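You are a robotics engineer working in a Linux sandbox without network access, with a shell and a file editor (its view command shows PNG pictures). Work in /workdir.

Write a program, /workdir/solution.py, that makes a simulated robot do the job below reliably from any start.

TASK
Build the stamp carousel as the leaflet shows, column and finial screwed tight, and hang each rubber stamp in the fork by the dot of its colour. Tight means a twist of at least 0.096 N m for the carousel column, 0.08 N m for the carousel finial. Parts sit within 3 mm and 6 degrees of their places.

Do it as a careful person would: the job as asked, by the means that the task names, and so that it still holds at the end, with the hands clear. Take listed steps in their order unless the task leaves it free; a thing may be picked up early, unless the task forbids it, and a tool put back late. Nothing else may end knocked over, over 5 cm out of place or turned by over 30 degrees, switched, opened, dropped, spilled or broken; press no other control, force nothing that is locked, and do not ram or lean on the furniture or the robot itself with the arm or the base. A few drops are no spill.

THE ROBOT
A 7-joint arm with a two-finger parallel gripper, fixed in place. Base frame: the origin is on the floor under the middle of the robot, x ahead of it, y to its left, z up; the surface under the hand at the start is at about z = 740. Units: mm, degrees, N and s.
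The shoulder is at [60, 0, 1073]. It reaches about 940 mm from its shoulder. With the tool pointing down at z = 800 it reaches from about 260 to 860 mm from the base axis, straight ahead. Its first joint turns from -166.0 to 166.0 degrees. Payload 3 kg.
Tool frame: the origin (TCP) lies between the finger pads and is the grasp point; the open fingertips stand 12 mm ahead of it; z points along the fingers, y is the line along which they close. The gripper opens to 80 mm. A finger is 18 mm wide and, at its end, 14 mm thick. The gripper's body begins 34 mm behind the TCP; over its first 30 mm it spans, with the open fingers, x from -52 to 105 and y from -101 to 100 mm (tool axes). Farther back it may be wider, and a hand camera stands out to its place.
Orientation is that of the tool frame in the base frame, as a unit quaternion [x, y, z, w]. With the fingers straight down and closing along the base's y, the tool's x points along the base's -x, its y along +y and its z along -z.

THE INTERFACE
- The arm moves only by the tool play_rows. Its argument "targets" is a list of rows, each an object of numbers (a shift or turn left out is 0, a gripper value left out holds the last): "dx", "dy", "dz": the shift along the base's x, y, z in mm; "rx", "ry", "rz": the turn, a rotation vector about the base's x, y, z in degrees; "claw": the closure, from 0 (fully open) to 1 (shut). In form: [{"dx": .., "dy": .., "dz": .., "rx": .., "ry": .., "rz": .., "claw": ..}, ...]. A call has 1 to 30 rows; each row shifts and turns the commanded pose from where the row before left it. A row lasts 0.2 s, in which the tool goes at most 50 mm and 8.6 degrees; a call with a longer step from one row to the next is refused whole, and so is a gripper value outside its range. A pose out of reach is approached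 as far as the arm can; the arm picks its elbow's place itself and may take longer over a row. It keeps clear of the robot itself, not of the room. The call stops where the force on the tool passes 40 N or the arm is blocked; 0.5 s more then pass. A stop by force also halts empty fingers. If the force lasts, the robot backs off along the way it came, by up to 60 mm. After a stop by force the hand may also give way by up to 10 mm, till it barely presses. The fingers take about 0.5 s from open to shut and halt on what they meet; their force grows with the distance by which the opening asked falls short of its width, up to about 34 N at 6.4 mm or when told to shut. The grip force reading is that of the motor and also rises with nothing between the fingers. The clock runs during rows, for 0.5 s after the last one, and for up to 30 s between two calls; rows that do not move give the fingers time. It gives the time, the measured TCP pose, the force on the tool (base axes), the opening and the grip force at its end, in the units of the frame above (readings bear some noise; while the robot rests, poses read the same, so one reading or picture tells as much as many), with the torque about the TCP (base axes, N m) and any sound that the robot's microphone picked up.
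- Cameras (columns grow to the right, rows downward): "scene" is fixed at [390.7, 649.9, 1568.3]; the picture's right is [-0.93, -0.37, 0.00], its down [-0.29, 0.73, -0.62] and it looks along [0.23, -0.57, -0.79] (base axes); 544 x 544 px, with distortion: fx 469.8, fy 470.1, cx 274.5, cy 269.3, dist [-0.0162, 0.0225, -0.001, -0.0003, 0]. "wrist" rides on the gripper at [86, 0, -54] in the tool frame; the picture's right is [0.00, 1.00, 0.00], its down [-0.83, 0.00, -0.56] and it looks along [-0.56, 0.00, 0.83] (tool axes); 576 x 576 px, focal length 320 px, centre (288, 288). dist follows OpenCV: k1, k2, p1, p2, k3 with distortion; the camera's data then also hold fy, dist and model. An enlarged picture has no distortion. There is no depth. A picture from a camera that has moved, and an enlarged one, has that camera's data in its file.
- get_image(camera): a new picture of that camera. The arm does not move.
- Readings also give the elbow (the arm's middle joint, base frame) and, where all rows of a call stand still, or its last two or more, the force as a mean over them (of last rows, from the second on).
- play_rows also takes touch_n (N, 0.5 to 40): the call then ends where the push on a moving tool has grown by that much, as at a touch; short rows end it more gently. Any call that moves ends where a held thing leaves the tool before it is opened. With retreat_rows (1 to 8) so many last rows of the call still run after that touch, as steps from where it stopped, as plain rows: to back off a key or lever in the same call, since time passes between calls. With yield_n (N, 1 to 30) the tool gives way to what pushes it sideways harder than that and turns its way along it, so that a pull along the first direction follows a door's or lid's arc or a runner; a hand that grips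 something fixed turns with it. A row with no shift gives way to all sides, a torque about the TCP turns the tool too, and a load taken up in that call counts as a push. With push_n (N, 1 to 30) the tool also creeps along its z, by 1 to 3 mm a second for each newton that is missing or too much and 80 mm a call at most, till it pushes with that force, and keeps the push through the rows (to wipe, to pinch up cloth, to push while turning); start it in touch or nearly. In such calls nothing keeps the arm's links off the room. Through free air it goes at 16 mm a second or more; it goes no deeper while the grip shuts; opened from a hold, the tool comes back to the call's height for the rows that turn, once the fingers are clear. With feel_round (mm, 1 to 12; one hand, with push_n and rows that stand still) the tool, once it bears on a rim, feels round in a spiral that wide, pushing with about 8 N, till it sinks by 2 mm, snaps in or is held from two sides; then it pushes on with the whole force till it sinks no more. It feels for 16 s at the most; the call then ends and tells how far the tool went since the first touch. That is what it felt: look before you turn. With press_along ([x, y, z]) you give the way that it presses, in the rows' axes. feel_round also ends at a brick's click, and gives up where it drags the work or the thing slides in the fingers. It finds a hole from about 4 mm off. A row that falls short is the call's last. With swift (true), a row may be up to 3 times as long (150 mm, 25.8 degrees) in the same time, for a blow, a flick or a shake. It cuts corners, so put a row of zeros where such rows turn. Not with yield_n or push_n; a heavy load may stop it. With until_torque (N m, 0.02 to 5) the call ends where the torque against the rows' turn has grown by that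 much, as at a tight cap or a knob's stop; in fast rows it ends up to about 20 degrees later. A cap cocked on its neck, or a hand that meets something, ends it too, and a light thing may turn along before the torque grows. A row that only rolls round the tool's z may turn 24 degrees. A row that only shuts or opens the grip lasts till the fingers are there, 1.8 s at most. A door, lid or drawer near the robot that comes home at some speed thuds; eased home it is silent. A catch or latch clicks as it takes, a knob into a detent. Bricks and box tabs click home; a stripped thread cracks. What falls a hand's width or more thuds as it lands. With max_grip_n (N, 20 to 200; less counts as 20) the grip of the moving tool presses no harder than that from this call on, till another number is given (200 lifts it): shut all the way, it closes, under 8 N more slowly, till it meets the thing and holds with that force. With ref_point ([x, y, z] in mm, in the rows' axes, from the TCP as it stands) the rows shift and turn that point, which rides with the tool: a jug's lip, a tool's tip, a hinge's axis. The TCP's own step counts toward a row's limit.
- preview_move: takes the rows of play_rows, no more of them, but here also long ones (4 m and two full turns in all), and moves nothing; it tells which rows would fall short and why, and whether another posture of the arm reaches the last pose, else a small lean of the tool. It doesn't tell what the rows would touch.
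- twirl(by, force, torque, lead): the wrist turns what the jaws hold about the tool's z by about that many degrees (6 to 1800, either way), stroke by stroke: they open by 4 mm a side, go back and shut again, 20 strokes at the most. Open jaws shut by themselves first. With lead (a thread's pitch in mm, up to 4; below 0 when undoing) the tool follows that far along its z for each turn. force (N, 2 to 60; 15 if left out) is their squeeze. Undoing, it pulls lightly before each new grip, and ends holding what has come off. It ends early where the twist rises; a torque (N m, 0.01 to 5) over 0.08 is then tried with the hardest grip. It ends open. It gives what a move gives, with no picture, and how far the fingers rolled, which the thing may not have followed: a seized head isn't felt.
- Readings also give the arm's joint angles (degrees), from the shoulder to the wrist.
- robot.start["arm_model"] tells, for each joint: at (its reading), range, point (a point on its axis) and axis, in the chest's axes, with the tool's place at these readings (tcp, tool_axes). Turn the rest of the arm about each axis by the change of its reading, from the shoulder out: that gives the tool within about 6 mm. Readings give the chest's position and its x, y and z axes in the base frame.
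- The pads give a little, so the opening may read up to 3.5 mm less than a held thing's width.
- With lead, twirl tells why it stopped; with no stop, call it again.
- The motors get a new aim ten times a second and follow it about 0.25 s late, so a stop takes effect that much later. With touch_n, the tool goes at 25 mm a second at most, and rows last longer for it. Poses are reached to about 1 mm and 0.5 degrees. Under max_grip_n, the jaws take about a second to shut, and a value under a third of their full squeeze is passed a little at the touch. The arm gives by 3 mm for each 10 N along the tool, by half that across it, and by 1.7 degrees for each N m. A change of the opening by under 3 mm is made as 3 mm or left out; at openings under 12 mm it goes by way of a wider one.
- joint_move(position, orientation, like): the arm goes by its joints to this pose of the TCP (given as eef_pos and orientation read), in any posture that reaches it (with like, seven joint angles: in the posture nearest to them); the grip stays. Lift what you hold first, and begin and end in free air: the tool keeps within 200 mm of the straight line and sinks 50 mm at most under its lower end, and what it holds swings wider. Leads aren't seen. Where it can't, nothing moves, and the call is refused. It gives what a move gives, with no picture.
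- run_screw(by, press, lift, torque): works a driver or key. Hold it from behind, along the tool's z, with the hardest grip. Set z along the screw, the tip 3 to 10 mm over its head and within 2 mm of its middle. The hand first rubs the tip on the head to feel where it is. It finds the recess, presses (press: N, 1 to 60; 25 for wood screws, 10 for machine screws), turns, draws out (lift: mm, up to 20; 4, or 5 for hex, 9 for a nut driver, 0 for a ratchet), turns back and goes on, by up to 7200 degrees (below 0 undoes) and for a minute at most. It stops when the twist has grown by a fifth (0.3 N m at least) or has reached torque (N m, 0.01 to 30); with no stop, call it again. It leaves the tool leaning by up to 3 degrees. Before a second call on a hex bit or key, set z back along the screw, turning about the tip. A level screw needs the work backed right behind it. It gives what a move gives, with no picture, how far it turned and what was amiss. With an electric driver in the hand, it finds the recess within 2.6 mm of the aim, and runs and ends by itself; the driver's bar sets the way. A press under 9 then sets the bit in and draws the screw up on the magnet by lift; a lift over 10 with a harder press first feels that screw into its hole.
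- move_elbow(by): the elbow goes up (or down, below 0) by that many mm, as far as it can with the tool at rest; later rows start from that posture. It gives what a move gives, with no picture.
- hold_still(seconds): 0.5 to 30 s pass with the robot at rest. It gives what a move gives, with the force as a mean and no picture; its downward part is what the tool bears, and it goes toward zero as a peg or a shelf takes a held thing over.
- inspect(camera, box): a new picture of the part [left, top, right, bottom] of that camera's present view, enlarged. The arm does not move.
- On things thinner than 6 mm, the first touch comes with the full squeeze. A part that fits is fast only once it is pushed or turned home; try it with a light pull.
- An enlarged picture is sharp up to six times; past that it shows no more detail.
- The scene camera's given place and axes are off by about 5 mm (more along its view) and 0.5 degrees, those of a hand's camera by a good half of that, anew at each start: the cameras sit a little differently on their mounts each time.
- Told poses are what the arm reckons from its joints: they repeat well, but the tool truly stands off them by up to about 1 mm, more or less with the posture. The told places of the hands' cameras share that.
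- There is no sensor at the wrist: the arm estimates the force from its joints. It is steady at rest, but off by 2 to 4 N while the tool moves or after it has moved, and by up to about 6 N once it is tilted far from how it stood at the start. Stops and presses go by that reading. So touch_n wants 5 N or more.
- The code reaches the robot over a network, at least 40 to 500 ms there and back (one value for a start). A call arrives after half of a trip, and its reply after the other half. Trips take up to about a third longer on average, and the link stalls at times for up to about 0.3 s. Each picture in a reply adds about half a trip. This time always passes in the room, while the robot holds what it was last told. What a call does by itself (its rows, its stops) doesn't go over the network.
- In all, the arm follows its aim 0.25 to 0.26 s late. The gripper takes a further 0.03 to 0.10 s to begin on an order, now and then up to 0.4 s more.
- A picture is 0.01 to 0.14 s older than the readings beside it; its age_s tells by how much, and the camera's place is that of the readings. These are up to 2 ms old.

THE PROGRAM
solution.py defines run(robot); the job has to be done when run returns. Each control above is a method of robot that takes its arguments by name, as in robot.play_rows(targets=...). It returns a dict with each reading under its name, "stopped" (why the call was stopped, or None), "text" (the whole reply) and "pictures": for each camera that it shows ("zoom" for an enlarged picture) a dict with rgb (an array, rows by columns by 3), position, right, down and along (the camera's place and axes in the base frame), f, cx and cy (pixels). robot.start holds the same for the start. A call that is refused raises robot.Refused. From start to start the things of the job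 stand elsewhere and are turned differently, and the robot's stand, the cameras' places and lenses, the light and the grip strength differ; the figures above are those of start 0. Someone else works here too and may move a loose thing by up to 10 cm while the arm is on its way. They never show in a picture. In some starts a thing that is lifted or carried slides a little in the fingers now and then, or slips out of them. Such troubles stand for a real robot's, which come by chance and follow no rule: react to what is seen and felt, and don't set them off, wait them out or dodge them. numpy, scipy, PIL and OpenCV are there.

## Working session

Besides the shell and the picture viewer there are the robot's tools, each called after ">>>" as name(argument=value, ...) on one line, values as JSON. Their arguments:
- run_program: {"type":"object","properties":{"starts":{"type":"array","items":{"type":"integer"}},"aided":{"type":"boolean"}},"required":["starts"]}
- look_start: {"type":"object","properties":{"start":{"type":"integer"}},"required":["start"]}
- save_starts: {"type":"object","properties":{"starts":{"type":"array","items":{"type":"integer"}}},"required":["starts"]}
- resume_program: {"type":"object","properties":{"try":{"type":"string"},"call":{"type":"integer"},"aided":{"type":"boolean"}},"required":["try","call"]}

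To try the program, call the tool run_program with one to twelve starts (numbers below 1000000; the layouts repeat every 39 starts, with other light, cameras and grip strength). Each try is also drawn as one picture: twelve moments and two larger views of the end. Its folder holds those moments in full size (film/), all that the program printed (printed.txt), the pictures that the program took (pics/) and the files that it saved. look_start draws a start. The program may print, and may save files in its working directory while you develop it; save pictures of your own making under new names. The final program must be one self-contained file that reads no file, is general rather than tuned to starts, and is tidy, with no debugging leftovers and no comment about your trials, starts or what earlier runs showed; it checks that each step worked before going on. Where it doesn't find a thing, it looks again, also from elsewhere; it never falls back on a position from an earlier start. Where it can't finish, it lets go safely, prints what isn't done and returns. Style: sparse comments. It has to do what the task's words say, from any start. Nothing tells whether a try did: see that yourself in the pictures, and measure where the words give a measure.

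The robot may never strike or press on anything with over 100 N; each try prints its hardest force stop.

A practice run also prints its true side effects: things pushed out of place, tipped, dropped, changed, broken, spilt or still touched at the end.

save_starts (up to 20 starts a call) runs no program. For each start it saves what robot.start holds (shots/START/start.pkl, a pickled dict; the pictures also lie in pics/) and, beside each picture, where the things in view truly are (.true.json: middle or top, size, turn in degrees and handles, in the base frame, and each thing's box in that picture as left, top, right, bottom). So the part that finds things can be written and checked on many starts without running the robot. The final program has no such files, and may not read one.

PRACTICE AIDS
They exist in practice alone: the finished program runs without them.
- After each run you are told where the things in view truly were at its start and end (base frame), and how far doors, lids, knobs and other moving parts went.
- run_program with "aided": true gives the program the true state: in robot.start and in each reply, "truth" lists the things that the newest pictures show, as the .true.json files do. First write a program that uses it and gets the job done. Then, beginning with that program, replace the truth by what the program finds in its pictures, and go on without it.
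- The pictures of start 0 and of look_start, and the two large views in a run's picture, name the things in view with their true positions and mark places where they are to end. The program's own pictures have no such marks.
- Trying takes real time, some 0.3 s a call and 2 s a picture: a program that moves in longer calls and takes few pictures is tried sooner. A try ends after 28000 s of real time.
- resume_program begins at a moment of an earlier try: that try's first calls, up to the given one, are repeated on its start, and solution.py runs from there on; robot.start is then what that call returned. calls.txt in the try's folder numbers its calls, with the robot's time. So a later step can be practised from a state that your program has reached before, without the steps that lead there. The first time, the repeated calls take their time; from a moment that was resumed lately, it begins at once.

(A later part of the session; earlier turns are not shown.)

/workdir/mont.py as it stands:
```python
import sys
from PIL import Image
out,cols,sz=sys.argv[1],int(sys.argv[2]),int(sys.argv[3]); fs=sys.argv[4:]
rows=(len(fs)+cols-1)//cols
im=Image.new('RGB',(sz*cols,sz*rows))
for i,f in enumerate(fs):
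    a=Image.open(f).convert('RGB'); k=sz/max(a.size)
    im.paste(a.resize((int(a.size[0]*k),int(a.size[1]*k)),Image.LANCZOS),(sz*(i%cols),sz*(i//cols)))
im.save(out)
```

View /workdir/pics/m.png

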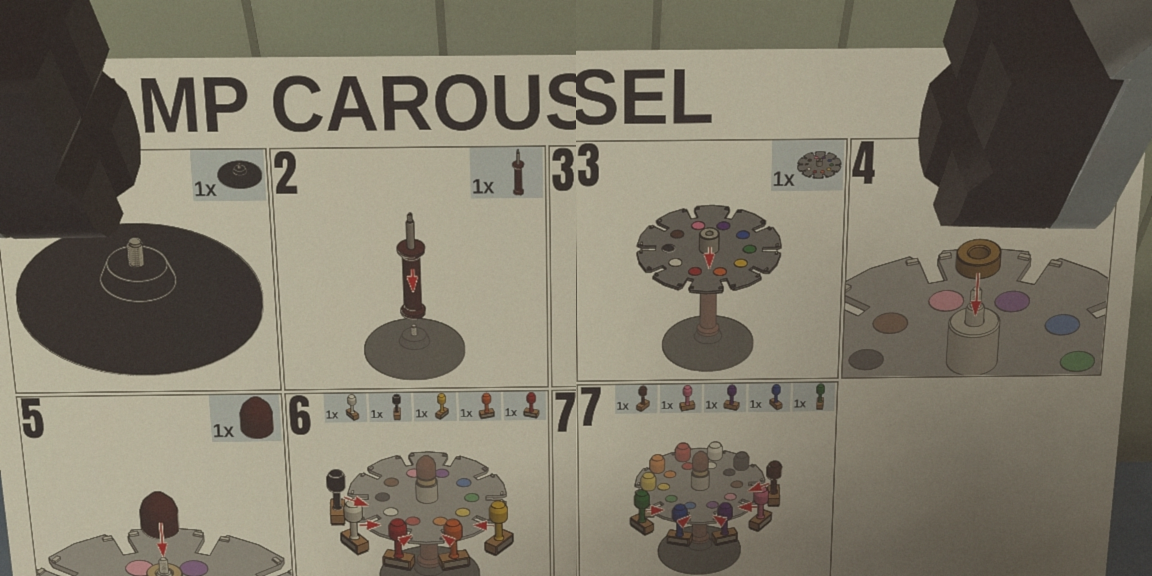

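View /workdir/pics/m2.png

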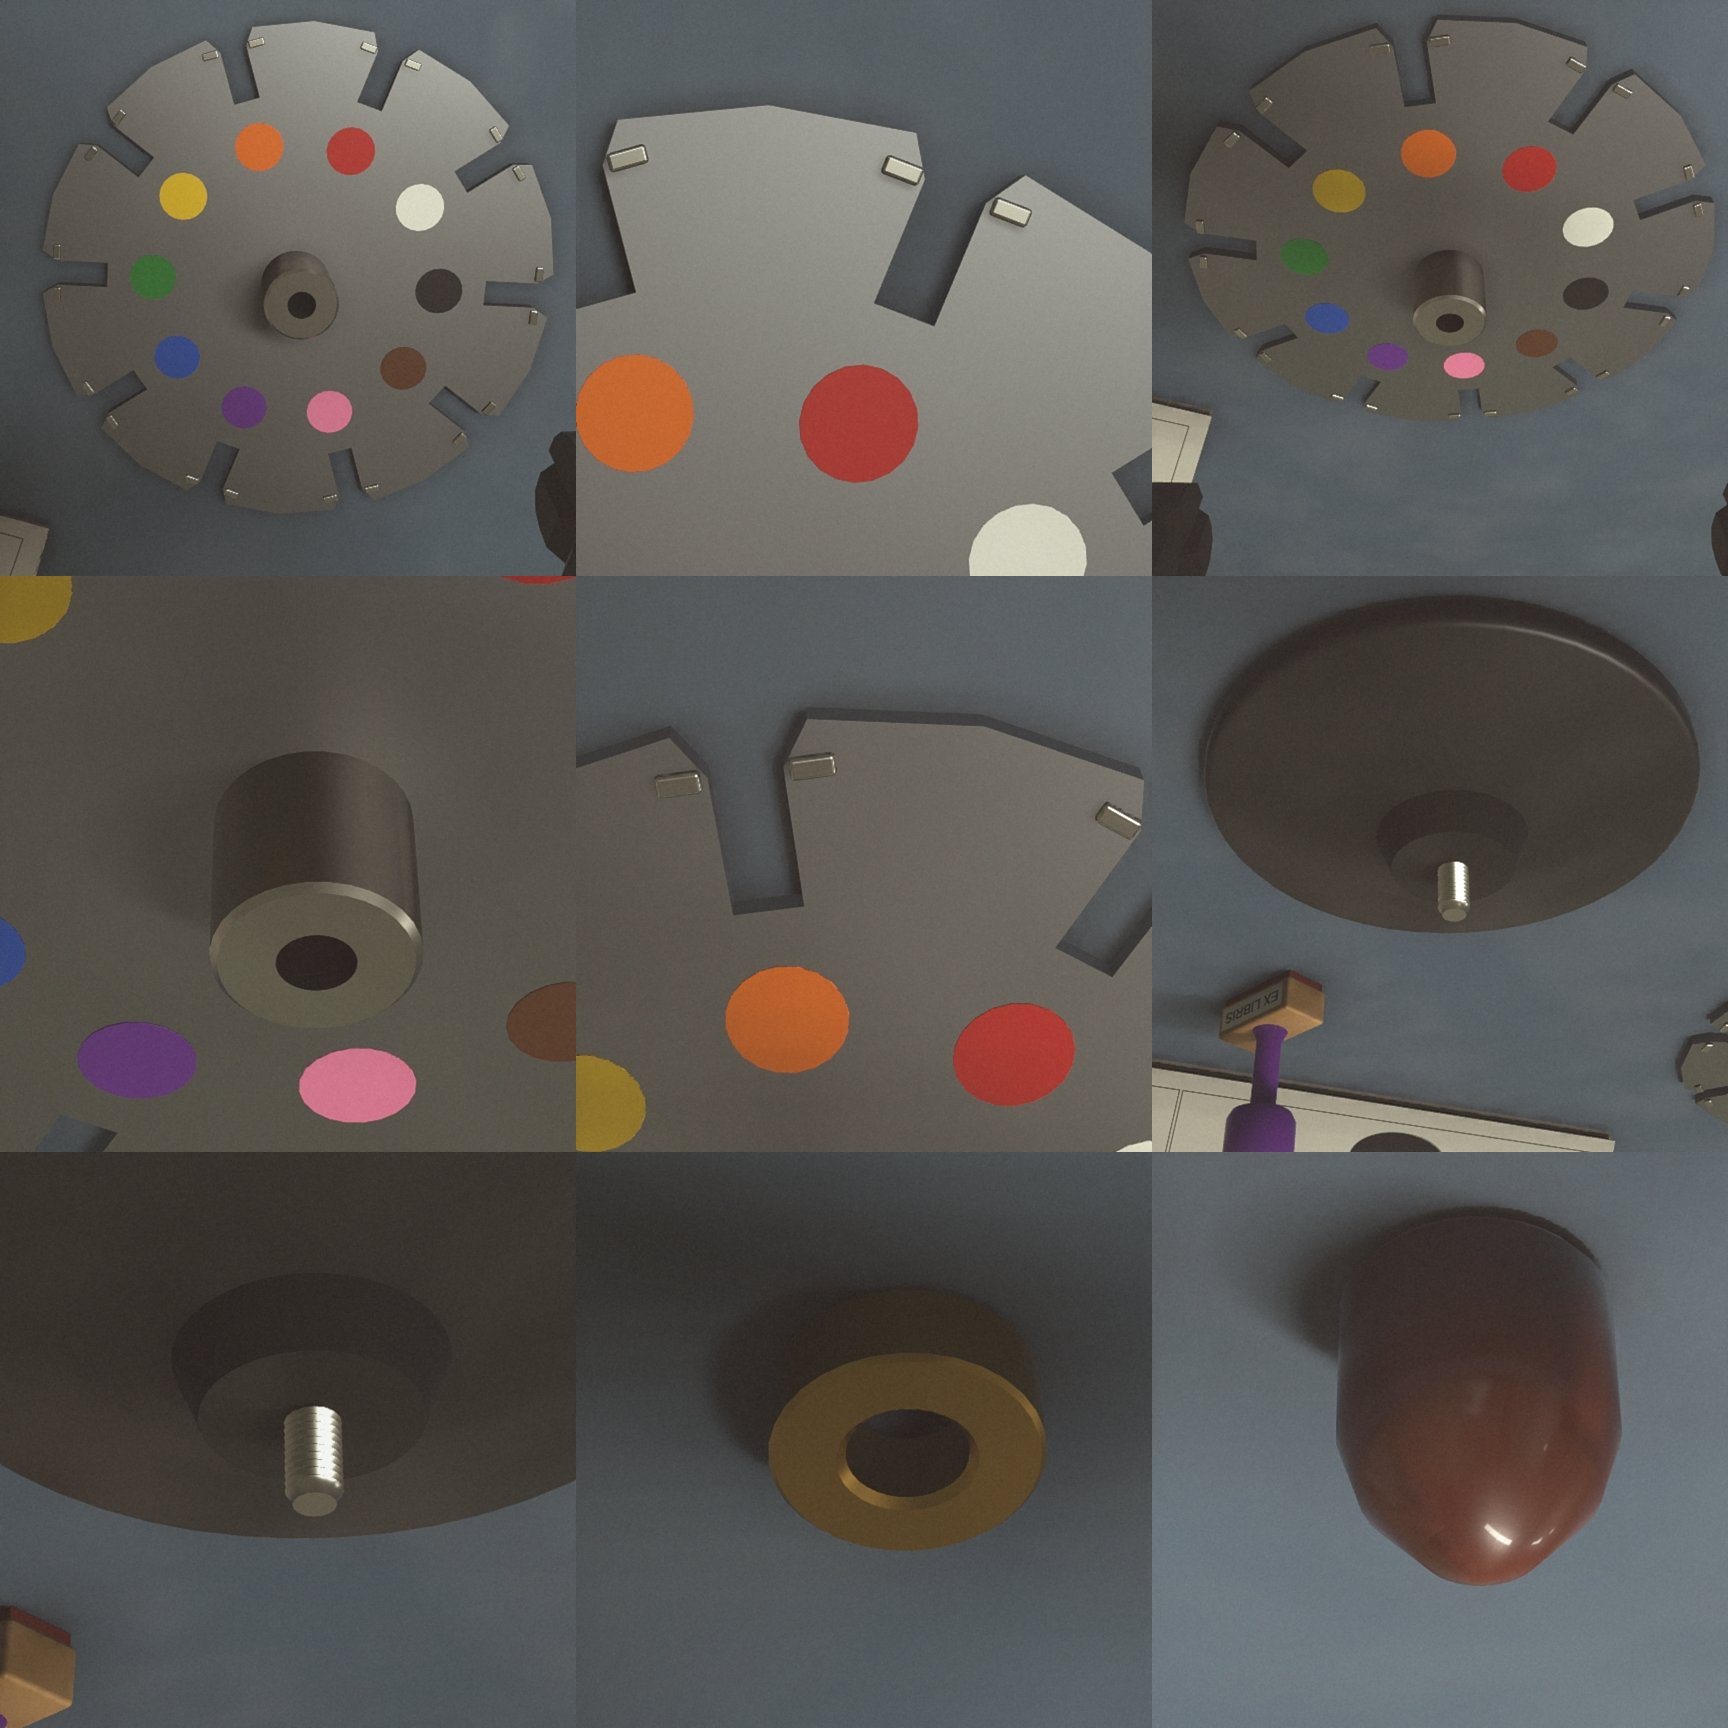

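View /workdir/pics/m3.png

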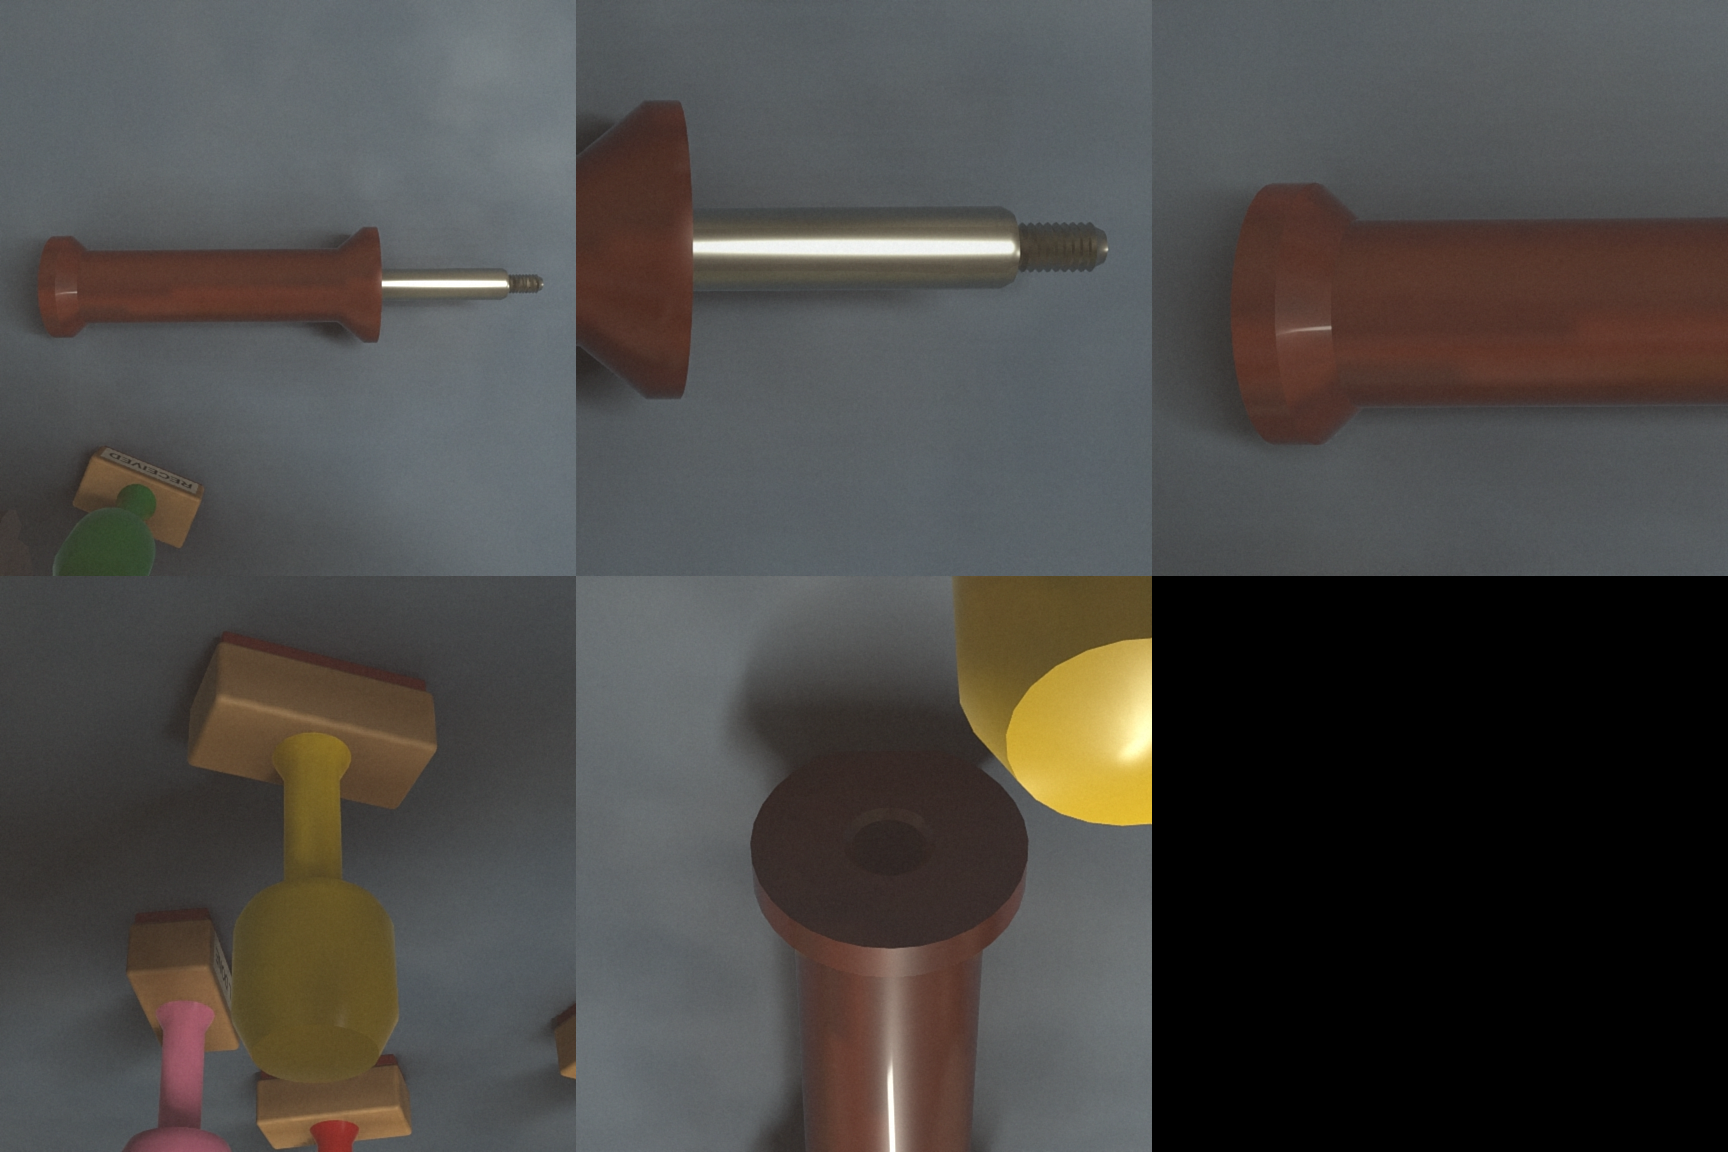

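```bash
cd /workdir; python3 - <<'E'
import pickle,numpy as np,json
from scipy.spatial.transform import Rotation as Rot
np.set_printoptions(precision=4,suppress=True,linewidth=200)
for s in range(0,39,4):
    d=pickle.load(open(f'shots/{s}/start.pkl','rb')); w=d['pictures']['wrist']; c=d['pictures']['scene']
    R=Rot.from_quat(d['orientation']).as_matrix()
    print(s,d['orientation'],R.T@(w['position']-d['eef_pos']),R.T@w['right'],R.T@w['along'],w['f'],w.get('dist'),w['cx'],w['cy'],'|',c['position'],c['f'],d['joint angles'][6])
def cam(n):
    return json.load(open(f'runs/005_start0/pics/{n:03d}_zoom.json'))
def hit(n,u,v,z):
    c=cam(n); r=np.array(c['along'])+np.array(c['right'])*(u-c['cx'])/c['f']+np.array(c['down'])*(v-c['cy'])/c['f']; p=np.array(c['position'])
    return p+r*(z-p[2])/r[2]
# column
for nm,n,pts in [('col',39,[(45,286),(60,237),(60,337),(73,237),(87,250),(87,322),(340,248),(340,322),(362,228),(362,342),(376,228),(400,269),(400,299),(508,284),(543,284)]),
 ('tip',41,[(681-576,100),(681-576,399),(645-576,100),(800-576,209),(800-576,289),(1005-576,207),(1018-576,218),(1018-576,277),(1040-576,223),(1040-576,271),(1095-576,224),(1108-576,236),(1108-576,259)])]:
    P=np.array([hit(n,u,v,757.5) for u,v in pts]); a=np.radians(108); A=np.array([[np.cos(a),np.sin(a),0],[-np.sin(a),np.cos(a),0]])
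    print(nm,np.round((P-[437,126,0])@A.T,1).tolist())
P=np.array([hit(10,u,v,743.5) for u,v in [(259,147),(351,151),(420,207),(439,290),(403,367),(329,411),(244,407),(177,356),(153,277),(183,196)]]); c=P.mean(0); print(c,np.linalg.norm(P-c,axis=1),np.degrees(np.arctan2(*(P-c)[:,1::-1].T)))
r=hit(12,858-576,423,743.5); e=(r-c)[:2]; e/=np.linalg.norm(e); A=np.array([e,[-e[1],e[0]]])
for u,v in [(858,423),(799,423),(918,423),(874,303),(935,325),(924,180),(985,203),(917,133),(1025,176),(768,105),(886,156),(923,167),(881,174),(918,184),(996,198),(1031,210),(990,216)]:
    print((u,v),np.round(A@(hit(12,u-576,v,743.5)-c)[:2],1),end='; ')
E
```

```text
0 [0.0, 1.0, 0.0, 0.0] [ 85.8   0.2 -53.5] [-0.0002  1.      0.0031] [-0.5627 -0.0026  0.8267] 320.2 None 288.0 288.0 | [ 390.7  649.9 1568.3] 469.8 5.5
4 [-0.001, 1.0, 0.0, 0.0] [ 86.201   -0.4276 -53.6   ] [-0.0011  1.      0.0008] [-0.5623 -0.0013  0.8269] 320.2 None 288.0 288.0 | [ 549.1 -307.9 1515.4] 500.4 75.1
8 [0.0, 1.0, 0.0, 0.0] [ 86.   -0.1 -53.6] [0. 1. 0.] [-0.564  -0.0001  0.8258] 320.2 None 288.0 288.0 | [ 200.4 -473.9 1456.7] 547.1 55.1
12 [0.0, 1.0, -0.001, 0.0] [ 86.3     -0.1076 -53.7999] [-0.0001  1.     -0.0011] [-0.5622  0.0009  0.827 ] 320.2 None 288.0 288.0 | [ 189.6 -575.3 1442. ] 620.3 21.1
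16 [0.0, 1.0, 0.0, 0.0] [ 85.8   0.3 -53.4] [-0.0021  1.     -0.0014] [-0.5637 -0.0001  0.826 ] 320.2 None 288.0 288.0 | [ 483.8  755.3 1603.1] 431.9 35.7
20 [0.0, 1.0, 0.0, 0.0] [ 85.9   0.1 -54. ] [0.0001 1.     0.0007] [-0.5624 -0.0005  0.8268] 320.2 None 288.0 288.0 | [-126.4 1223.2 1552.3] 669.9 23.5
24 [0.0, 1.0, 0.0, 0.0] [ 85.6  -0.1 -53.6] [-0.0001  1.     -0.0008] [-0.5618  0.0006  0.8273] 320.2 None 288.0 288.0 | [  32.3 1038.6 1896.6] 670.5 -13.5
28 [0.0, 1.0, 0.0, 0.0] [ 85.9   0.4 -53.8] [ 0.0005  1.     -0.0017] [-0.5624  0.0017  0.8269] 320.2 None 288.0 288.0 | [-229.   789.5 1411.5] 571.0 39.0
32 [0.0, 1.0, 0.0, 0.0] [ 85.8  -0.2 -53.8] [-0.0013  1.     -0.0022] [-0.5633  0.0011  0.8263] 320.2 None 288.0 288.0 | [ 226.2 -621.1 1481.9] 542.5 34.0
36 [-0.001, 1.0, 0.0, 0.0] [ 86.6004  -0.1268 -53.4   ] [-0.0011  1.     -0.0001] [-0.5623 -0.0005  0.827 ] 320.2 None 288.0 288.0 | [ 469.3 -591.2 1768.8] 713.5 73.3
col [[-76.0, 0.8], [-70.9, 16.0], [-71.8, -15.3], [-66.8, 16.0], [-62.6, 12.0], [-63.2, -10.5], [15.9, 12.5], [16.0, -10.6], [22.7, 18.7], [23.0, -16.9], [27.0, 18.7], [34.6, 6.0], [34.7, -3.4], [68.3, 1.3], [79.2, 1.3]]
tip [[27.4, 19.2], [27.8, -17.2], [23.0, 19.2], [41.9, 6.0], [42.1, -3.7], [66.7, 6.3], [68.3, 4.9], [68.5, -2.2], [71.0, 4.3], [71.2, -1.5], [77.7, 4.2], [79.3, 2.7], [79.4, -0.1]]
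[726.5583 355.4822 743.5   ] [57.9394 58.0888 58.1842 58.1444 57.7559 58.0406 58.2867 58.0832 58.0463 58.0665] [-147.1299  176.7034  140.8081  105.1068   69.0498   32.7425   -3.099   -39.2392  -74.9128 -111.0554]
(858, 423) [58.  0.]; (799, 423) [54.7  8.8]; (918, 423) [61.4 -8.9]; (874, 303) [76.6  5. ]; (935, 325) [76.7 -5.3]; (924, 180) [96.9  5.1]; (985, 203) [96.9 -5.1]; (917, 133) [103.1   8.9]; (1025, 176) [102.9  -9.3]; (768, 105) [99.  32.1]; (886, 156) [98.2 12. ]; (923, 167) [98.6  6. ]; (881, 174) [95.4 11.7]; (918, 184) [96.   5.7]; (996, 198) [98.2 -6.4]; (1031, 210) [ 98.4 -12.2]; (990, 216) [95.4 -6.6]; 
```

View /workdir/runs/005_start0/film.png

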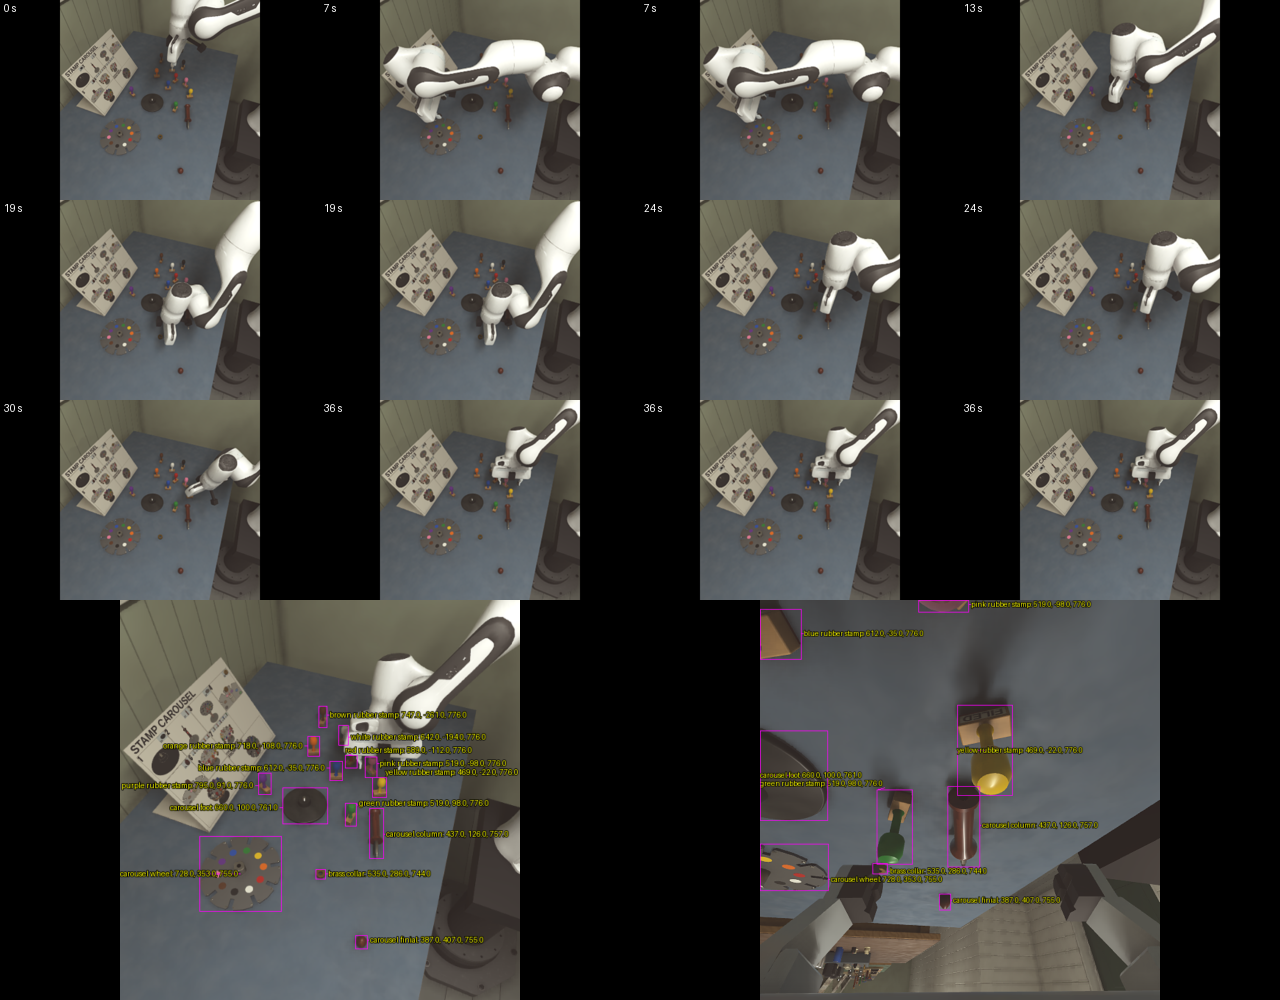

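```bash
mkdir -p /workdir/dev; cd /workdir/dev; cat > kin.py <<'E'
import numpy as np
import cv2
from scipy.spatial.transform import Rotation

X, Y, Z = np.eye(3)
DOWN = np.diag([-1.0, 1.0, -1.0])


def turn(axis, degrees=1.0):
    return cv2.Rodrigues(np.radians(np.asarray(axis, float) * degrees))[0]


def rotvec(R):
    return np.degrees(Rotation.from_matrix(R).as_rotvec())


def unit(v):
    return np.asarray(v, float) / max(np.linalg.norm(v), 1e-9)


def heading(degrees):
    return np.array([np.cos(np.radians(degrees)), np.sin(np.radians(degrees)), 0.0])


def bearing(v):
    return np.degrees(np.arctan2(v[1], v[0]))


def wrap(degrees):
    return (degrees + 180.0) % 360.0 - 180.0


def tool(facing, lean=0.0):
    """Fingers down, camera looking along `facing`, fingertips swung that way by `lean`."""
    return turn(Z, facing) @ turn(Y, -lean) @ DOWN


class Arm:
    def __init__(self, start):
        model = start["arm_model"]
        axes = np.array(start["chest axes"], float).T
        origin = np.array(start["chest position"], float)
        self.zero = np.array(model["at"], float)
        self.low, self.high = np.array(model["range"], float).T
        self.points = np.array(model["point"], float) @ axes.T + origin
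        self.axes = np.array([unit(axes @ a) for a in model["axis"]])
        self.tcp = axes @ model["tcp"] + origin
        self.frame = Rotation.from_matrix(axes @ np.array(model["tool_axes"], float).T).as_matrix()
        self.shoulder = self.points[0]

    def forward(self, q):
        R, t, points, axes = np.eye(3), np.zeros(3), [], []
        for point, axis, angle in zip(self.points, self.axes, q - self.zero):
            points.append(R @ point + t)
            axes.append(R @ axis)
            R = R @ turn(axis, angle)
            t = points[-1] - R @ point
        return R @ self.tcp + t, R @ self.frame, np.array(points), np.array(axes)

    def solve(self, p, R, q, rest=True):
        q = np.array(q, float)
        low, high = self.low + 5, self.high - 5
        low[3] = 31.0
        for i in range(60):
            tcp, frame, points, axes = self.forward(q)
            error = np.r_[(p - tcp) / 300, cv2.Rodrigues(R @ frame.T)[0].ravel()]
            size = np.linalg.norm(error)
            if size < 1e-3 and (i > 12 or not rest):
                return q
            J = np.vstack([np.cross(axes, tcp - points).T / 300, axes.T])
            error *= min(1, 0.4 / max(size, 1e-9))
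            pull = np.zeros(7)
            if rest and i < 12:
                pull[2] = -0.8 * np.radians(q[2])
            for _ in range(2):
                inverse = J.T @ np.linalg.inv(J @ J.T + 1e-3 * np.eye(6))
                step = np.degrees(inverse @ (error - J @ pull) + pull)
                stuck = (q + step < low) | (q + step > high)
                if not stuck.any():
                    break
                J[:, stuck] = 0
            q = np.clip(q + step * min(1, 25 / max(abs(step).max(), 1e-9)), low, high)
        return None

    def posture(self, p, R):
        azimuth = bearing(p - self.shoulder)
        roll = (azimuth - bearing(R[:, 1]) + 90 - self.low[6] + 16) % 360 + self.low[6] - 16
        return self.solve(p, R, [azimuth, 15, 0, 115, 0, 50, roll])
E
cat > exp.py <<'E'

def run(robot):
    np.set_printoptions(precision=2,suppress=True,linewidth=200)
    arm=Arm(robot.start)
    def jm(p,R):
        q=arm.posture(np.array(p,float),R)
        r=robot.joint_move(position=list(map(float,p)),orientation=Rotation.from_matrix(R).as_quat().tolist(),like=q.tolist())
        f=arm.forward(np.array(r['joint angles']))
        print('t',r['time_s'],'q',q,'dq',r['joint angles']-q,'err',np.array(r['eef_pos'])-p,rotvec(Rotation.from_quat(r['orientation']).as_matrix()@R.T),'fk',f[0]-r['eef_pos'],r['wrist_force'],r['stopped'])
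        return r
    def zoom(P,half):
        a=robot.start['pictures']['scene']
        d=np.array(P)-a['position']; z=d@a['along']; u=a['cx']+a['f']*(d@a['right'])/z; v=a['cy']+a['f']*(d@a['down'])/z; h=max(46,a['f']*half/z)
        robot.inspect(camera='scene',box=[int(u-h),int(v-h),int(u+h),int(v+h)])
    r=jm([500,300,1100],tool(30)); print(r['text'])
    r=jm([450,330,1150],tool(15,0))
    r=jm([450,330,1150],tool(10,0)); zoom([450,330,1220],150)
    r=jm([450,330,1150],turn(X,-50)@tool(10,0)); zoom([450,380,1200],150)
    r=jm([450,330,1150],tool(100,-40)); zoom([450,380,1200],150)
    r=jm([600,100,950],tool(-170,0))
    r=jm([600,100,950],tool(-110,0))
    r=jm([600,100,950],tool(0,0))
    for i in range(3):
        r=robot.play_rows(targets=[{}]); print(r['time_s'],r['eef_pos'],r['orientation'],r['wrist_force'])
    for i in range(5):
        r=robot.play_rows(targets=[{'dx':0.2,'dy':0.2}]); print(r['time_s'],r['eef_pos'],r['orientation'],r['wrist_force'])
    for i in range(5):
        r=robot.play_rows(targets=[{'dx':-0.2,'dy':-0.2}]); print(r['time_s'],r['eef_pos'],r['orientation'],r['wrist_force'])
    for i in range(4):
        r=robot.play_rows(targets=[{'dz':-10*(-1)**i}]*3); print(r['time_s'],r['eef_pos'],r['orientation'],r['wrist_force'])
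        r=robot.hold_still(seconds=1); print('  ',r['time_s'],r['eef_pos'],r['orientation'],r['wrist_force'])
    for c in (0.5,0.8,1,0):
        r=robot.play_rows(targets=[{'claw':c}]); print(r['time_s'],r['width'],r['finger_force'])
        robot.get_image(camera='wrist')
    print(robot.preview_move(targets=[{'dx':400}]))
E
cat kin.py exp.py > ../solution.py
```

```text
(no output)
```

>>> run_program(starts=[0])

```text
start 0: the program ran to its end; ended at 55 s after 41 calls; force stops 0; side effects: none; picture: runs/006_start0/film.png
truly, at the start (base frame, mm): carousel wheel middle [728.0, 353.0, 755.0], turned -93.0 degrees; brass collar middle [535.0, 286.0, 744.0], turned -84.0 degrees; red rubber stamp middle [589.0, -112.0, 776.0], turned 65.0 degrees; orange rubber stamp middle [718.0, -108.0, 776.0], turned 27.0 degrees; yellow rubber stamp middle [469.0, -22.0, 776.0], turned 31.0 degrees; green rubber stamp middle [519.0, 98.0, 776.0], turned -95.0 degrees; blue rubber stamp middle [612.0, -35.0, 776.0], turned 25.0 degrees; purple rubber stamp middle [795.0, 91.0, 776.0], turned -24.0 degrees; pink rubber stamp middle [519.0, -98.0, 776.0], turned 148.0 degrees; brown rubber stamp middle [747.0, -261.0, 776.0], turned -86.0 degrees; black rubber stamp middle [583.0, -251.0, 776.0], turned 90.0 degrees; white rubber stamp middle [642.0, -194.0, 776.0], turned -161.0 degrees; carousel column middle [437.0, 126.0, 757.0], turned -72.0 degrees; carousel finial middle [387.0, 407.0, 755.0], turned -166.0 degrees; carousel foot middle [660.0, 100.0, 761.0], turned -90.0 degrees
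truly, at the end (base frame, mm): carousel wheel middle [728.0, 353.0, 755.0], turned -93.0 degrees; brass collar middle [535.0, 286.0, 744.0], turned -84.0 degrees; red rubber stamp middle [589.0, -112.0, 776.0], turned 65.0 degrees; orange rubber stamp middle [718.0, -108.0, 776.0], turned 27.0 degrees; yellow rubber stamp middle [469.0, -22.0, 776.0], turned 31.0 degrees; green rubber stamp middle [519.0, 98.0, 776.0], turned -95.0 degrees; blue rubber stamp middle [612.0, -35.0, 776.0], turned 25.0 degrees; purple rubber stamp middle [795.0, 91.0, 776.0], turned -24.0 degrees; pink rubber stamp middle [519.0, -98.0, 776.0], turned 148.0 degrees; brown rubber stamp middle [747.0, -261.0, 776.0], turned -86.0 degrees; white rubber stamp middle [642.0, -194.0, 776.0], turned -161.0 degrees; carousel column middle [437.0, 126.0, 757.0], turned -72.0 degrees; carousel finial middle [387.0, 407.0, 755.0], turned -166.0 degrees; carousel foot middle [660.0, 100.0, 761.0], turned -90.0 degrees; carousel leaflet middle [965.0, 77.0, 873.0], turned -89.0 degrees
 [1.6, 1.3, 2.4] None
t 15.0 q [  10.51    9.27    0.    125.97    0.     44.75 -179.5 ] dq [ 2.19  0.13 -2.2  -0.17  0.5   0.25 -0.2 ] err [ 0.4 -0.1  0. ] [-0.01  0.11 -0.13] fk [-0.32  0.3  -0.27] [-0.6, 0.3, 2.0] None
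t 22.8 q [ 45.3   11.35 -35.29 125.83   9.24  45.23 114.  ] dq [-3.2  -0.35  3.19 -0.03 -1.04 -0.03  0.7 ] err [ 0.2 -0.3 -0.2] [ 0.    0.   -0.04] fk [ 0.04 -0.41  0.04] [1.4, -0.6, 0.1] None
t 26.1 q [ 10.51   9.25   0.   126.     0.    44.74  10.51] dq [ 2.59 -0.05 -2.6  -0.    0.9   0.16 -0.71] err [-0.1  0.2  0.3] [0.23 0.11 0.  ] fk [-0.41  0.36  0.07] [1.5, -0.6, 0.5] None
26.9 [599.9, 100.2, 950.4] [0.001, 1.0, 0.002, -0.001] [1.7, -0.5, 0.5]
27.8 [599.9, 100.2, 950.4] [0.001, 1.0, 0.002, -0.001] [1.7, -0.6, 0.4]
28.7 [599.9, 100.2, 950.4] [0.001, 1.0, 0.002, -0.001] [1.7, -0.6, 0.6]
29.5 [599.9, 100.2, 950.4] [0.001, 1.0, 0.002, -0.001] [1.6, -0.7, 0.6]
30.4 [599.9, 100.2, 950.4] [0.001, 1.0, 0.002, -0.001] [1.7, -0.5, 0.6]
31.3 [600.7, 100.8, 950.4] [0.001, 1.0, 0.002, -0.001] [1.3, -0.8, 1.3]
32.1 [600.7, 100.8, 950.4] [0.001, 1.0, 0.002, -0.001] [1.3, -0.6, 1.1]
33.0 [600.7, 100.8, 950.4] [0.001, 1.0, 0.002, -0.001] [1.2, -0.7, 1.1]
33.9 [600.7, 100.8, 950.4] [0.001, 1.0, 0.002, -0.001] [1.3, -0.7, 1.1]
34.7 [600.7, 100.8, 950.4] [0.001, 1.0, 0.002, -0.001] [1.3, -0.7, 1.1]
35.6 [600.7, 100.8, 950.4] [0.001, 1.0, 0.002, -0.001] [1.2, -0.7, 1.1]
36.5 [600.0, 100.1, 950.4] [0.001, 1.0, 0.002, 0.0] [0.2, 0.0, 1.4]
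37.3 [600.0, 100.1, 950.3] [0.001, 1.0, 0.002, -0.001] [0.2, 0.0, 1.3]
38.6 [600.0, 100.1, 920.1] [0.001, 1.0, 0.002, -0.001] [0.8, 0.3, 2.2]
   40.3 [599.9, 100.2, 919.7] [0.001, 1.0, 0.002, -0.001] [1.0, 0.2, 2.4]
41.5 [599.8, 100.0, 949.8] [0.001, 1.0, 0.002, -0.001] [-0.3, 0.5, 0.2]
   43.2 [599.9, 100.0, 950.0] [0.001, 1.0, 0.002, -0.001] [-0.2, 0.4, 0.2]
44.5 [599.9, 100.5, 919.8] [0.001, 1.0, 0.002, -0.001] [1.3, 0.0, 0.9]
   46.1 [600.0, 100.6, 920.0] [0.001, 1.0, 0.002, -0.001] [1.2, -0.1, 0.7]
47.4 [600.3, 99.7, 950.5] [0.001, 1.0, 0.002, 0.0] [1.2, -0.3, 0.5]
   49.0 [600.3, 99.7, 950.3] [0.001, 1.0, 0.002, -0.001] [1.1, -0.3, 0.5]
50.1 40.0 0.0
51.4 16.1 0.0
52.8 0.0 26.4
54.3 80.1 0.1
{'stopped': None, 'text': 'would fall short: row 1 (row 1: the arm is stretched; short by 144.0 mm and 0.0 degrees; no clear posture reaches the last pose from here)', 'would fall short': 'row 1 (row 1: the arm is stretched; short by 144.0 mm and 0.0 degrees; no clear posture reaches the last pose from here)', 'pictures': {}}
```

```bash
cd /workdir; head -c 2500 runs/006_start0/printed.txt; ls runs/006_start0/pics/*.png; python3 mont.py pics/m.png 3 544 runs/006_start0/pics/*zoom.png $(ls runs/006_start0/pics/*wrist.png | tail -4 | head -3)
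```

```text
t 2.4 q [ 34.3   -3.78   0.   118.67   0.    65.11   4.3 ] dq [-1.    0.18  0.9  -0.27 -0.    0.19 -0.1 ] err [ 1.  -0.6 -0.1] [-0.17  0.19  0.02] fk [0.17 0.24 0.35] [-0.1, 0.0, 0.6] None
time_s: 2.4
eef_pos: [501.0, 299.4, 1099.9]
orientation: [-0.259, 0.966, -0.001, -0.002]
wrist_force: [-0.1, 0.0, 0.6]
wrist_torque: [-0.02, 0.14, 0.1]
width: 80.1
finger_force: 0.0
joint angles: [33.3, -3.6, 0.9, 118.4, 0.0, 65.3, 4.2]
elbow: [111.2, 35.0, 1394.0]
chest position: [0.1, -0.1, 1073.0]
chest axes: [[1.0, 0.0, -0.0001], [0.0, 1.0, 0.0], [0.0001, 0.0, 1.0]]
t 3.7 q [ 40.26  -8.95   0.   117.07   0.    71.88  25.25] dq [-5.26 -0.25  4.9   0.23  0.7  -0.18 -0.75] err [ 0.  -0.7  0.2] [ 0.03 -0.23  0.17] fk [-0.07 -0.15  0.06] [1.2, 0.8, 0.4] None
t 5.5 q [ 40.26  -8.95   0.   117.07   0.    71.88  30.25] dq [ 0.04 -0.15 -0.1   0.13 -0.2  -0.18 -0.05] err [-0.1 -0.6  0.3] [-0.09 -0.24  0.1 ] fk [ 0.74 -0.31  0.22] [1.6, 0.7, -0.6] None
t 7.6 q [ 53.15  15.55   0.    89.56 -30.49 115.1   40.26] dq [-0.35 -0.15  0.3   0.04  0.19 -0.2   0.04] err [ 0.2  0.2 -0.1] [ 0.37  0.04 -0.03] fk [-0.02 -0.09  0.41] [1.4, 1.4, 1.5] None
t 10.8 q [ 52.31   6.77   0.01  99.65 -29.01 101.45 -46.36] dq [-6.51  0.33  6.89 -0.35 -0.49  0.55  0.46] err [ 0.2  0.5 -0.5] [-0.09  0.09 -0.02] fk [ 0.23 -0.19 -0.1 ] [1.6, 1.3, 2.4] None
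t 15.0 q [  10.51    9.27    0.    125.97    0.     44.75 -179.5 ] dq [ 2.19  0.13 -2.2  -0.17  0.5   0.25 -0.2 ] err [ 0.4 -0.1  0. ] [-0.01  0.11 -0.13] fk [-0.32  0.3  -0.27] [-0.6, 0.3, 2.0] None
t 22.8 q [ 45.3   11.35 -35.29 125.83   9.24  45.23 114.  ] dq [-3.2  -0.35  3.19 -0.03 -1.04 -0.03  0.7 ] err [ 0.2 -0.3 -0.2] [ 0.    0.   -0.04] fk [ 0.04 -0.41  0.04] [1.4, -0.6, 0.1] None
t 26.1 q [ 10.51   9.25   0.   126.     0.    44.74  10.51] dq [ 2.59 -0.05 -2.6  -0.    0.9   0.16 -0.71] err [-0.1  0.2  0.3] [0.23 0.11 0.  ] fk [-0.41  0.36  0.07] [1.5, -0.6, 0.5] None
26.9 [599.9, 100.2, 950.4] [0.001, 1.0, 0.002, -0.001] [1.7, -0.5, 0.5]
27.8 [599.9, 100.2, 950.4] [0.001, 1.0, 0.002, -0.001] [1.7, -0.6, 0.4]
28.7 [599.9, 100.2, 950.4] [0.001, 1.0, 0.002, -0.001] [1.7, -0.6, 0.6]
29.5 [599.9, 100.2, 950.4] [0.001, 1.0, 0.002, -0.001] [1.6, -0.7, 0.6]
30.4 [599.9, 100.2, 950.4] [0.001, 1.0, 0.002, -0.001] [1.7, -0.5, 0.6]
31.3 [600.7, 100.8, 950.4] [0.001, 1.0, 0.002, -0.001] [1.3, -0.8, 1.3]
32.1 [600.7, 100.8, 950.4] [0.001, 1.0, 0.002, -0.001] [1.3, -0.6, 1.1]
33.0 [600.7, 100.8, 950.4] [0.001, 1.0, 0.002, -0.001] [1.2, -0.7, 1.1]
33.9 [600.7, runs/006_start0/pics/000_scene.png
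runs/006_start0/pics/000_wrist.png
runs/006_start0/pics/005_zoom.png
runs/006_start0/pics/007_zoom.png
runs/006_start0/pics/010_zoom.png
runs/006_start0/pics/042_wrist.png
runs/006_start0/pics/044_wrist.png
runs/006_start0/pics/046_wrist.png
runs/006_start0/pics/048_wrist.png
```

View /workdir/pics/m.png

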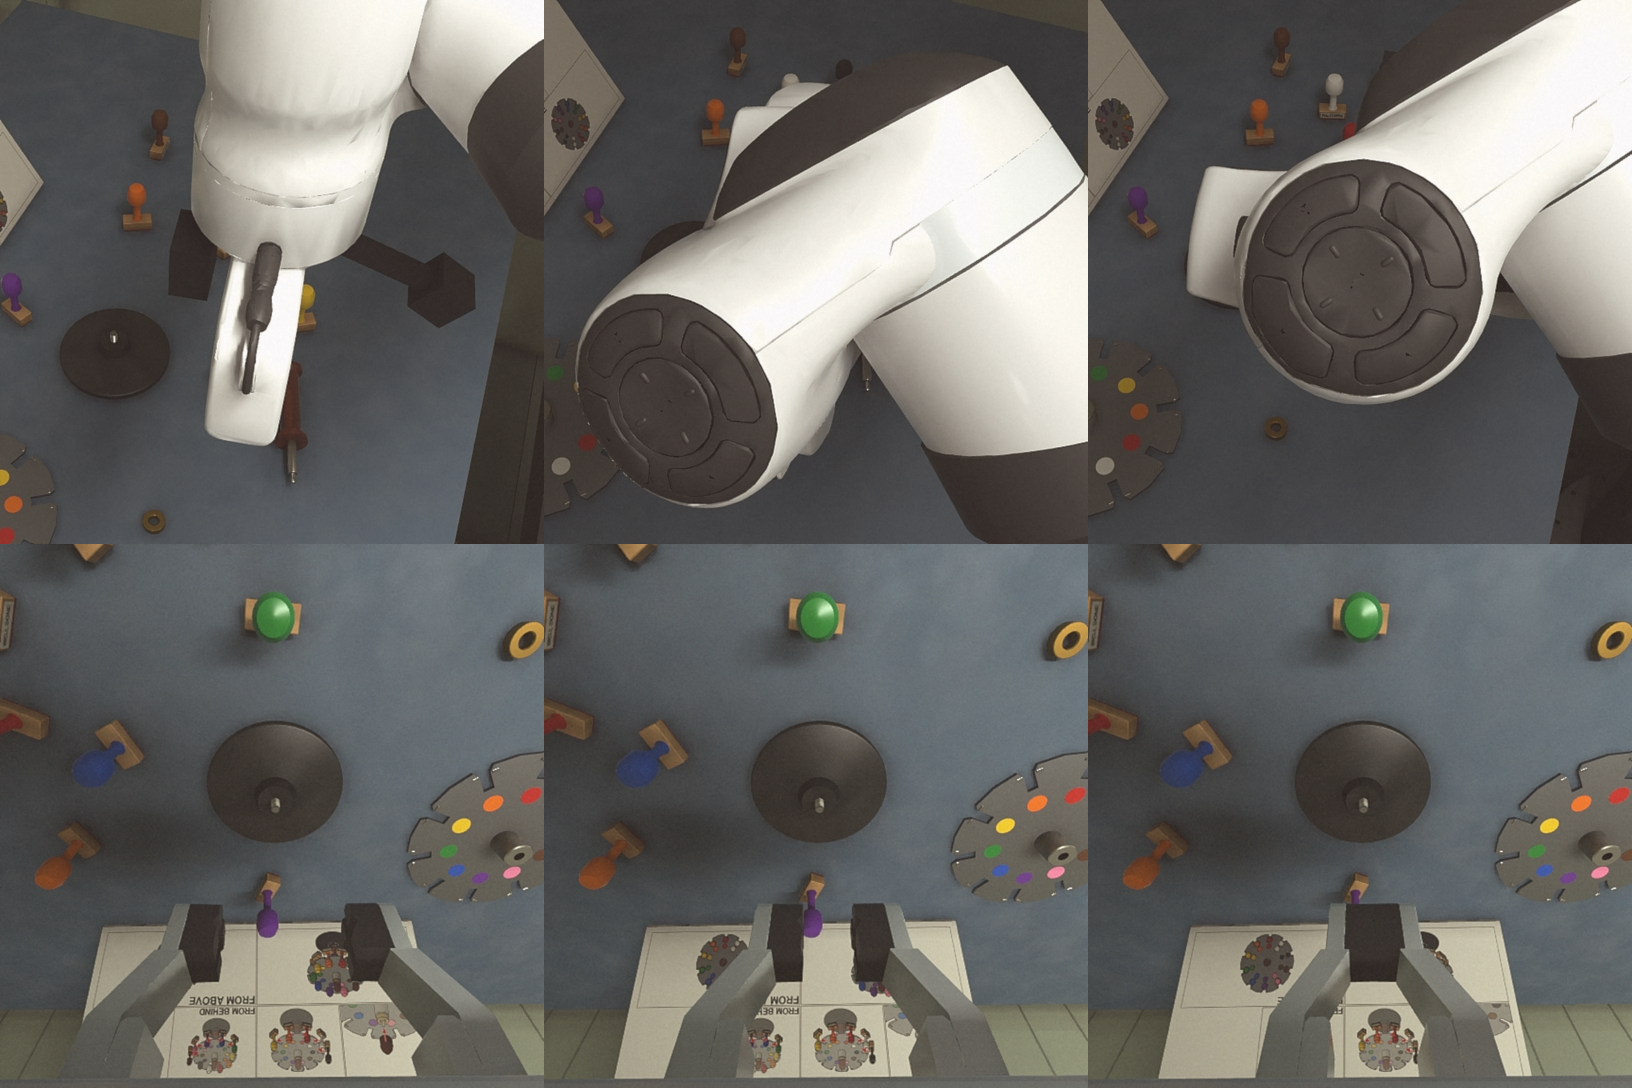

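```bash
cd /workdir/dev
cat > exp.py <<'E'

def run(robot):
    import json
    arm=Arm(robot.start)
    T={t['name']:t for t in robot.start['truth']}
    log=[]
    def jm(p,R):
        q=arm.posture(np.array(p,float),R)
        if q is None: return False
        try: r=robot.joint_move(position=list(map(float,p)),orientation=Rotation.from_matrix(R).as_quat().tolist(),like=q.tolist())
        except robot.Refused as e: print(e); return False
        return True
    def keep(tag,r,c):
        log.append((tag,r['pictures'][c]))
        for t in r.get('truth',[]): T[t['name']]=t
        return r['pictures'][c]
    def zoom(tag,P,half):
        a=keep(tag+' wide',robot.get_image(camera='wrist'),'wrist')
        d=np.array(P)-a['position']; z=d@a['along']; u=288+a['f']*(d@a['right'])/z; v=288+a['f']*(d@a['down'])/z; h=min(288,max(48,a['f']*half/z))
        u=np.clip(u,h,576-h); v=np.clip(v,h,576-h)
        keep(tag,robot.inspect(camera='wrist',box=[int(u-h),int(v-h),int(u+h),int(v+h)]),'zoom')
    S=arm.shoulder*[1,1,0]
    az=[bearing(np.array(t['centre'])-S) for n,t in T.items() if 'leaflet' not in n]
    mid=(max(az)+min(az))/2
    for a in (-36,-12,12,36):
        jm(S+440*heading(mid+a)+1130*Z,tool(mid+a,-8)); keep('survey',robot.get_image(camera='wrist'),'wrist')
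    W=np.array(T['carousel wheel']['centre']); a=bearing(W-S)
    for da,d,h,l in [(0,200,260,0),(75,130,200,0),(-75,130,200,0),(0,140,170,20)]:
        p=W-d*heading(a+da*0.4)+h*Z
        if jm(p,tool(a+da,l)): zoom('wheel',W,80)
    for n in ['brass collar','carousel finial','carousel column','black rubber stamp','white rubber stamp','brown rubber stamp','carousel foot']:
        if n not in T: continue
        W=np.array(T[n]['centre']); a=bearing(W-S); r=np.linalg.norm((W-S)[:2])
        for da in (30,-60):
            p=S+min(r,740)*heading(a)+(950 if T['carousel column']['tilt']<10 else 890)*Z
            if jm(p,tool(a+da,0)): zoom(n,W,90 if 'column' in n or 'foot' in n else 50)
    import pickle
    pickle.dump((log,T,robot.start),open('log.pkl','wb'))
E
cat kin.py exp.py > ../solution.py
```

```text
(no output)
```

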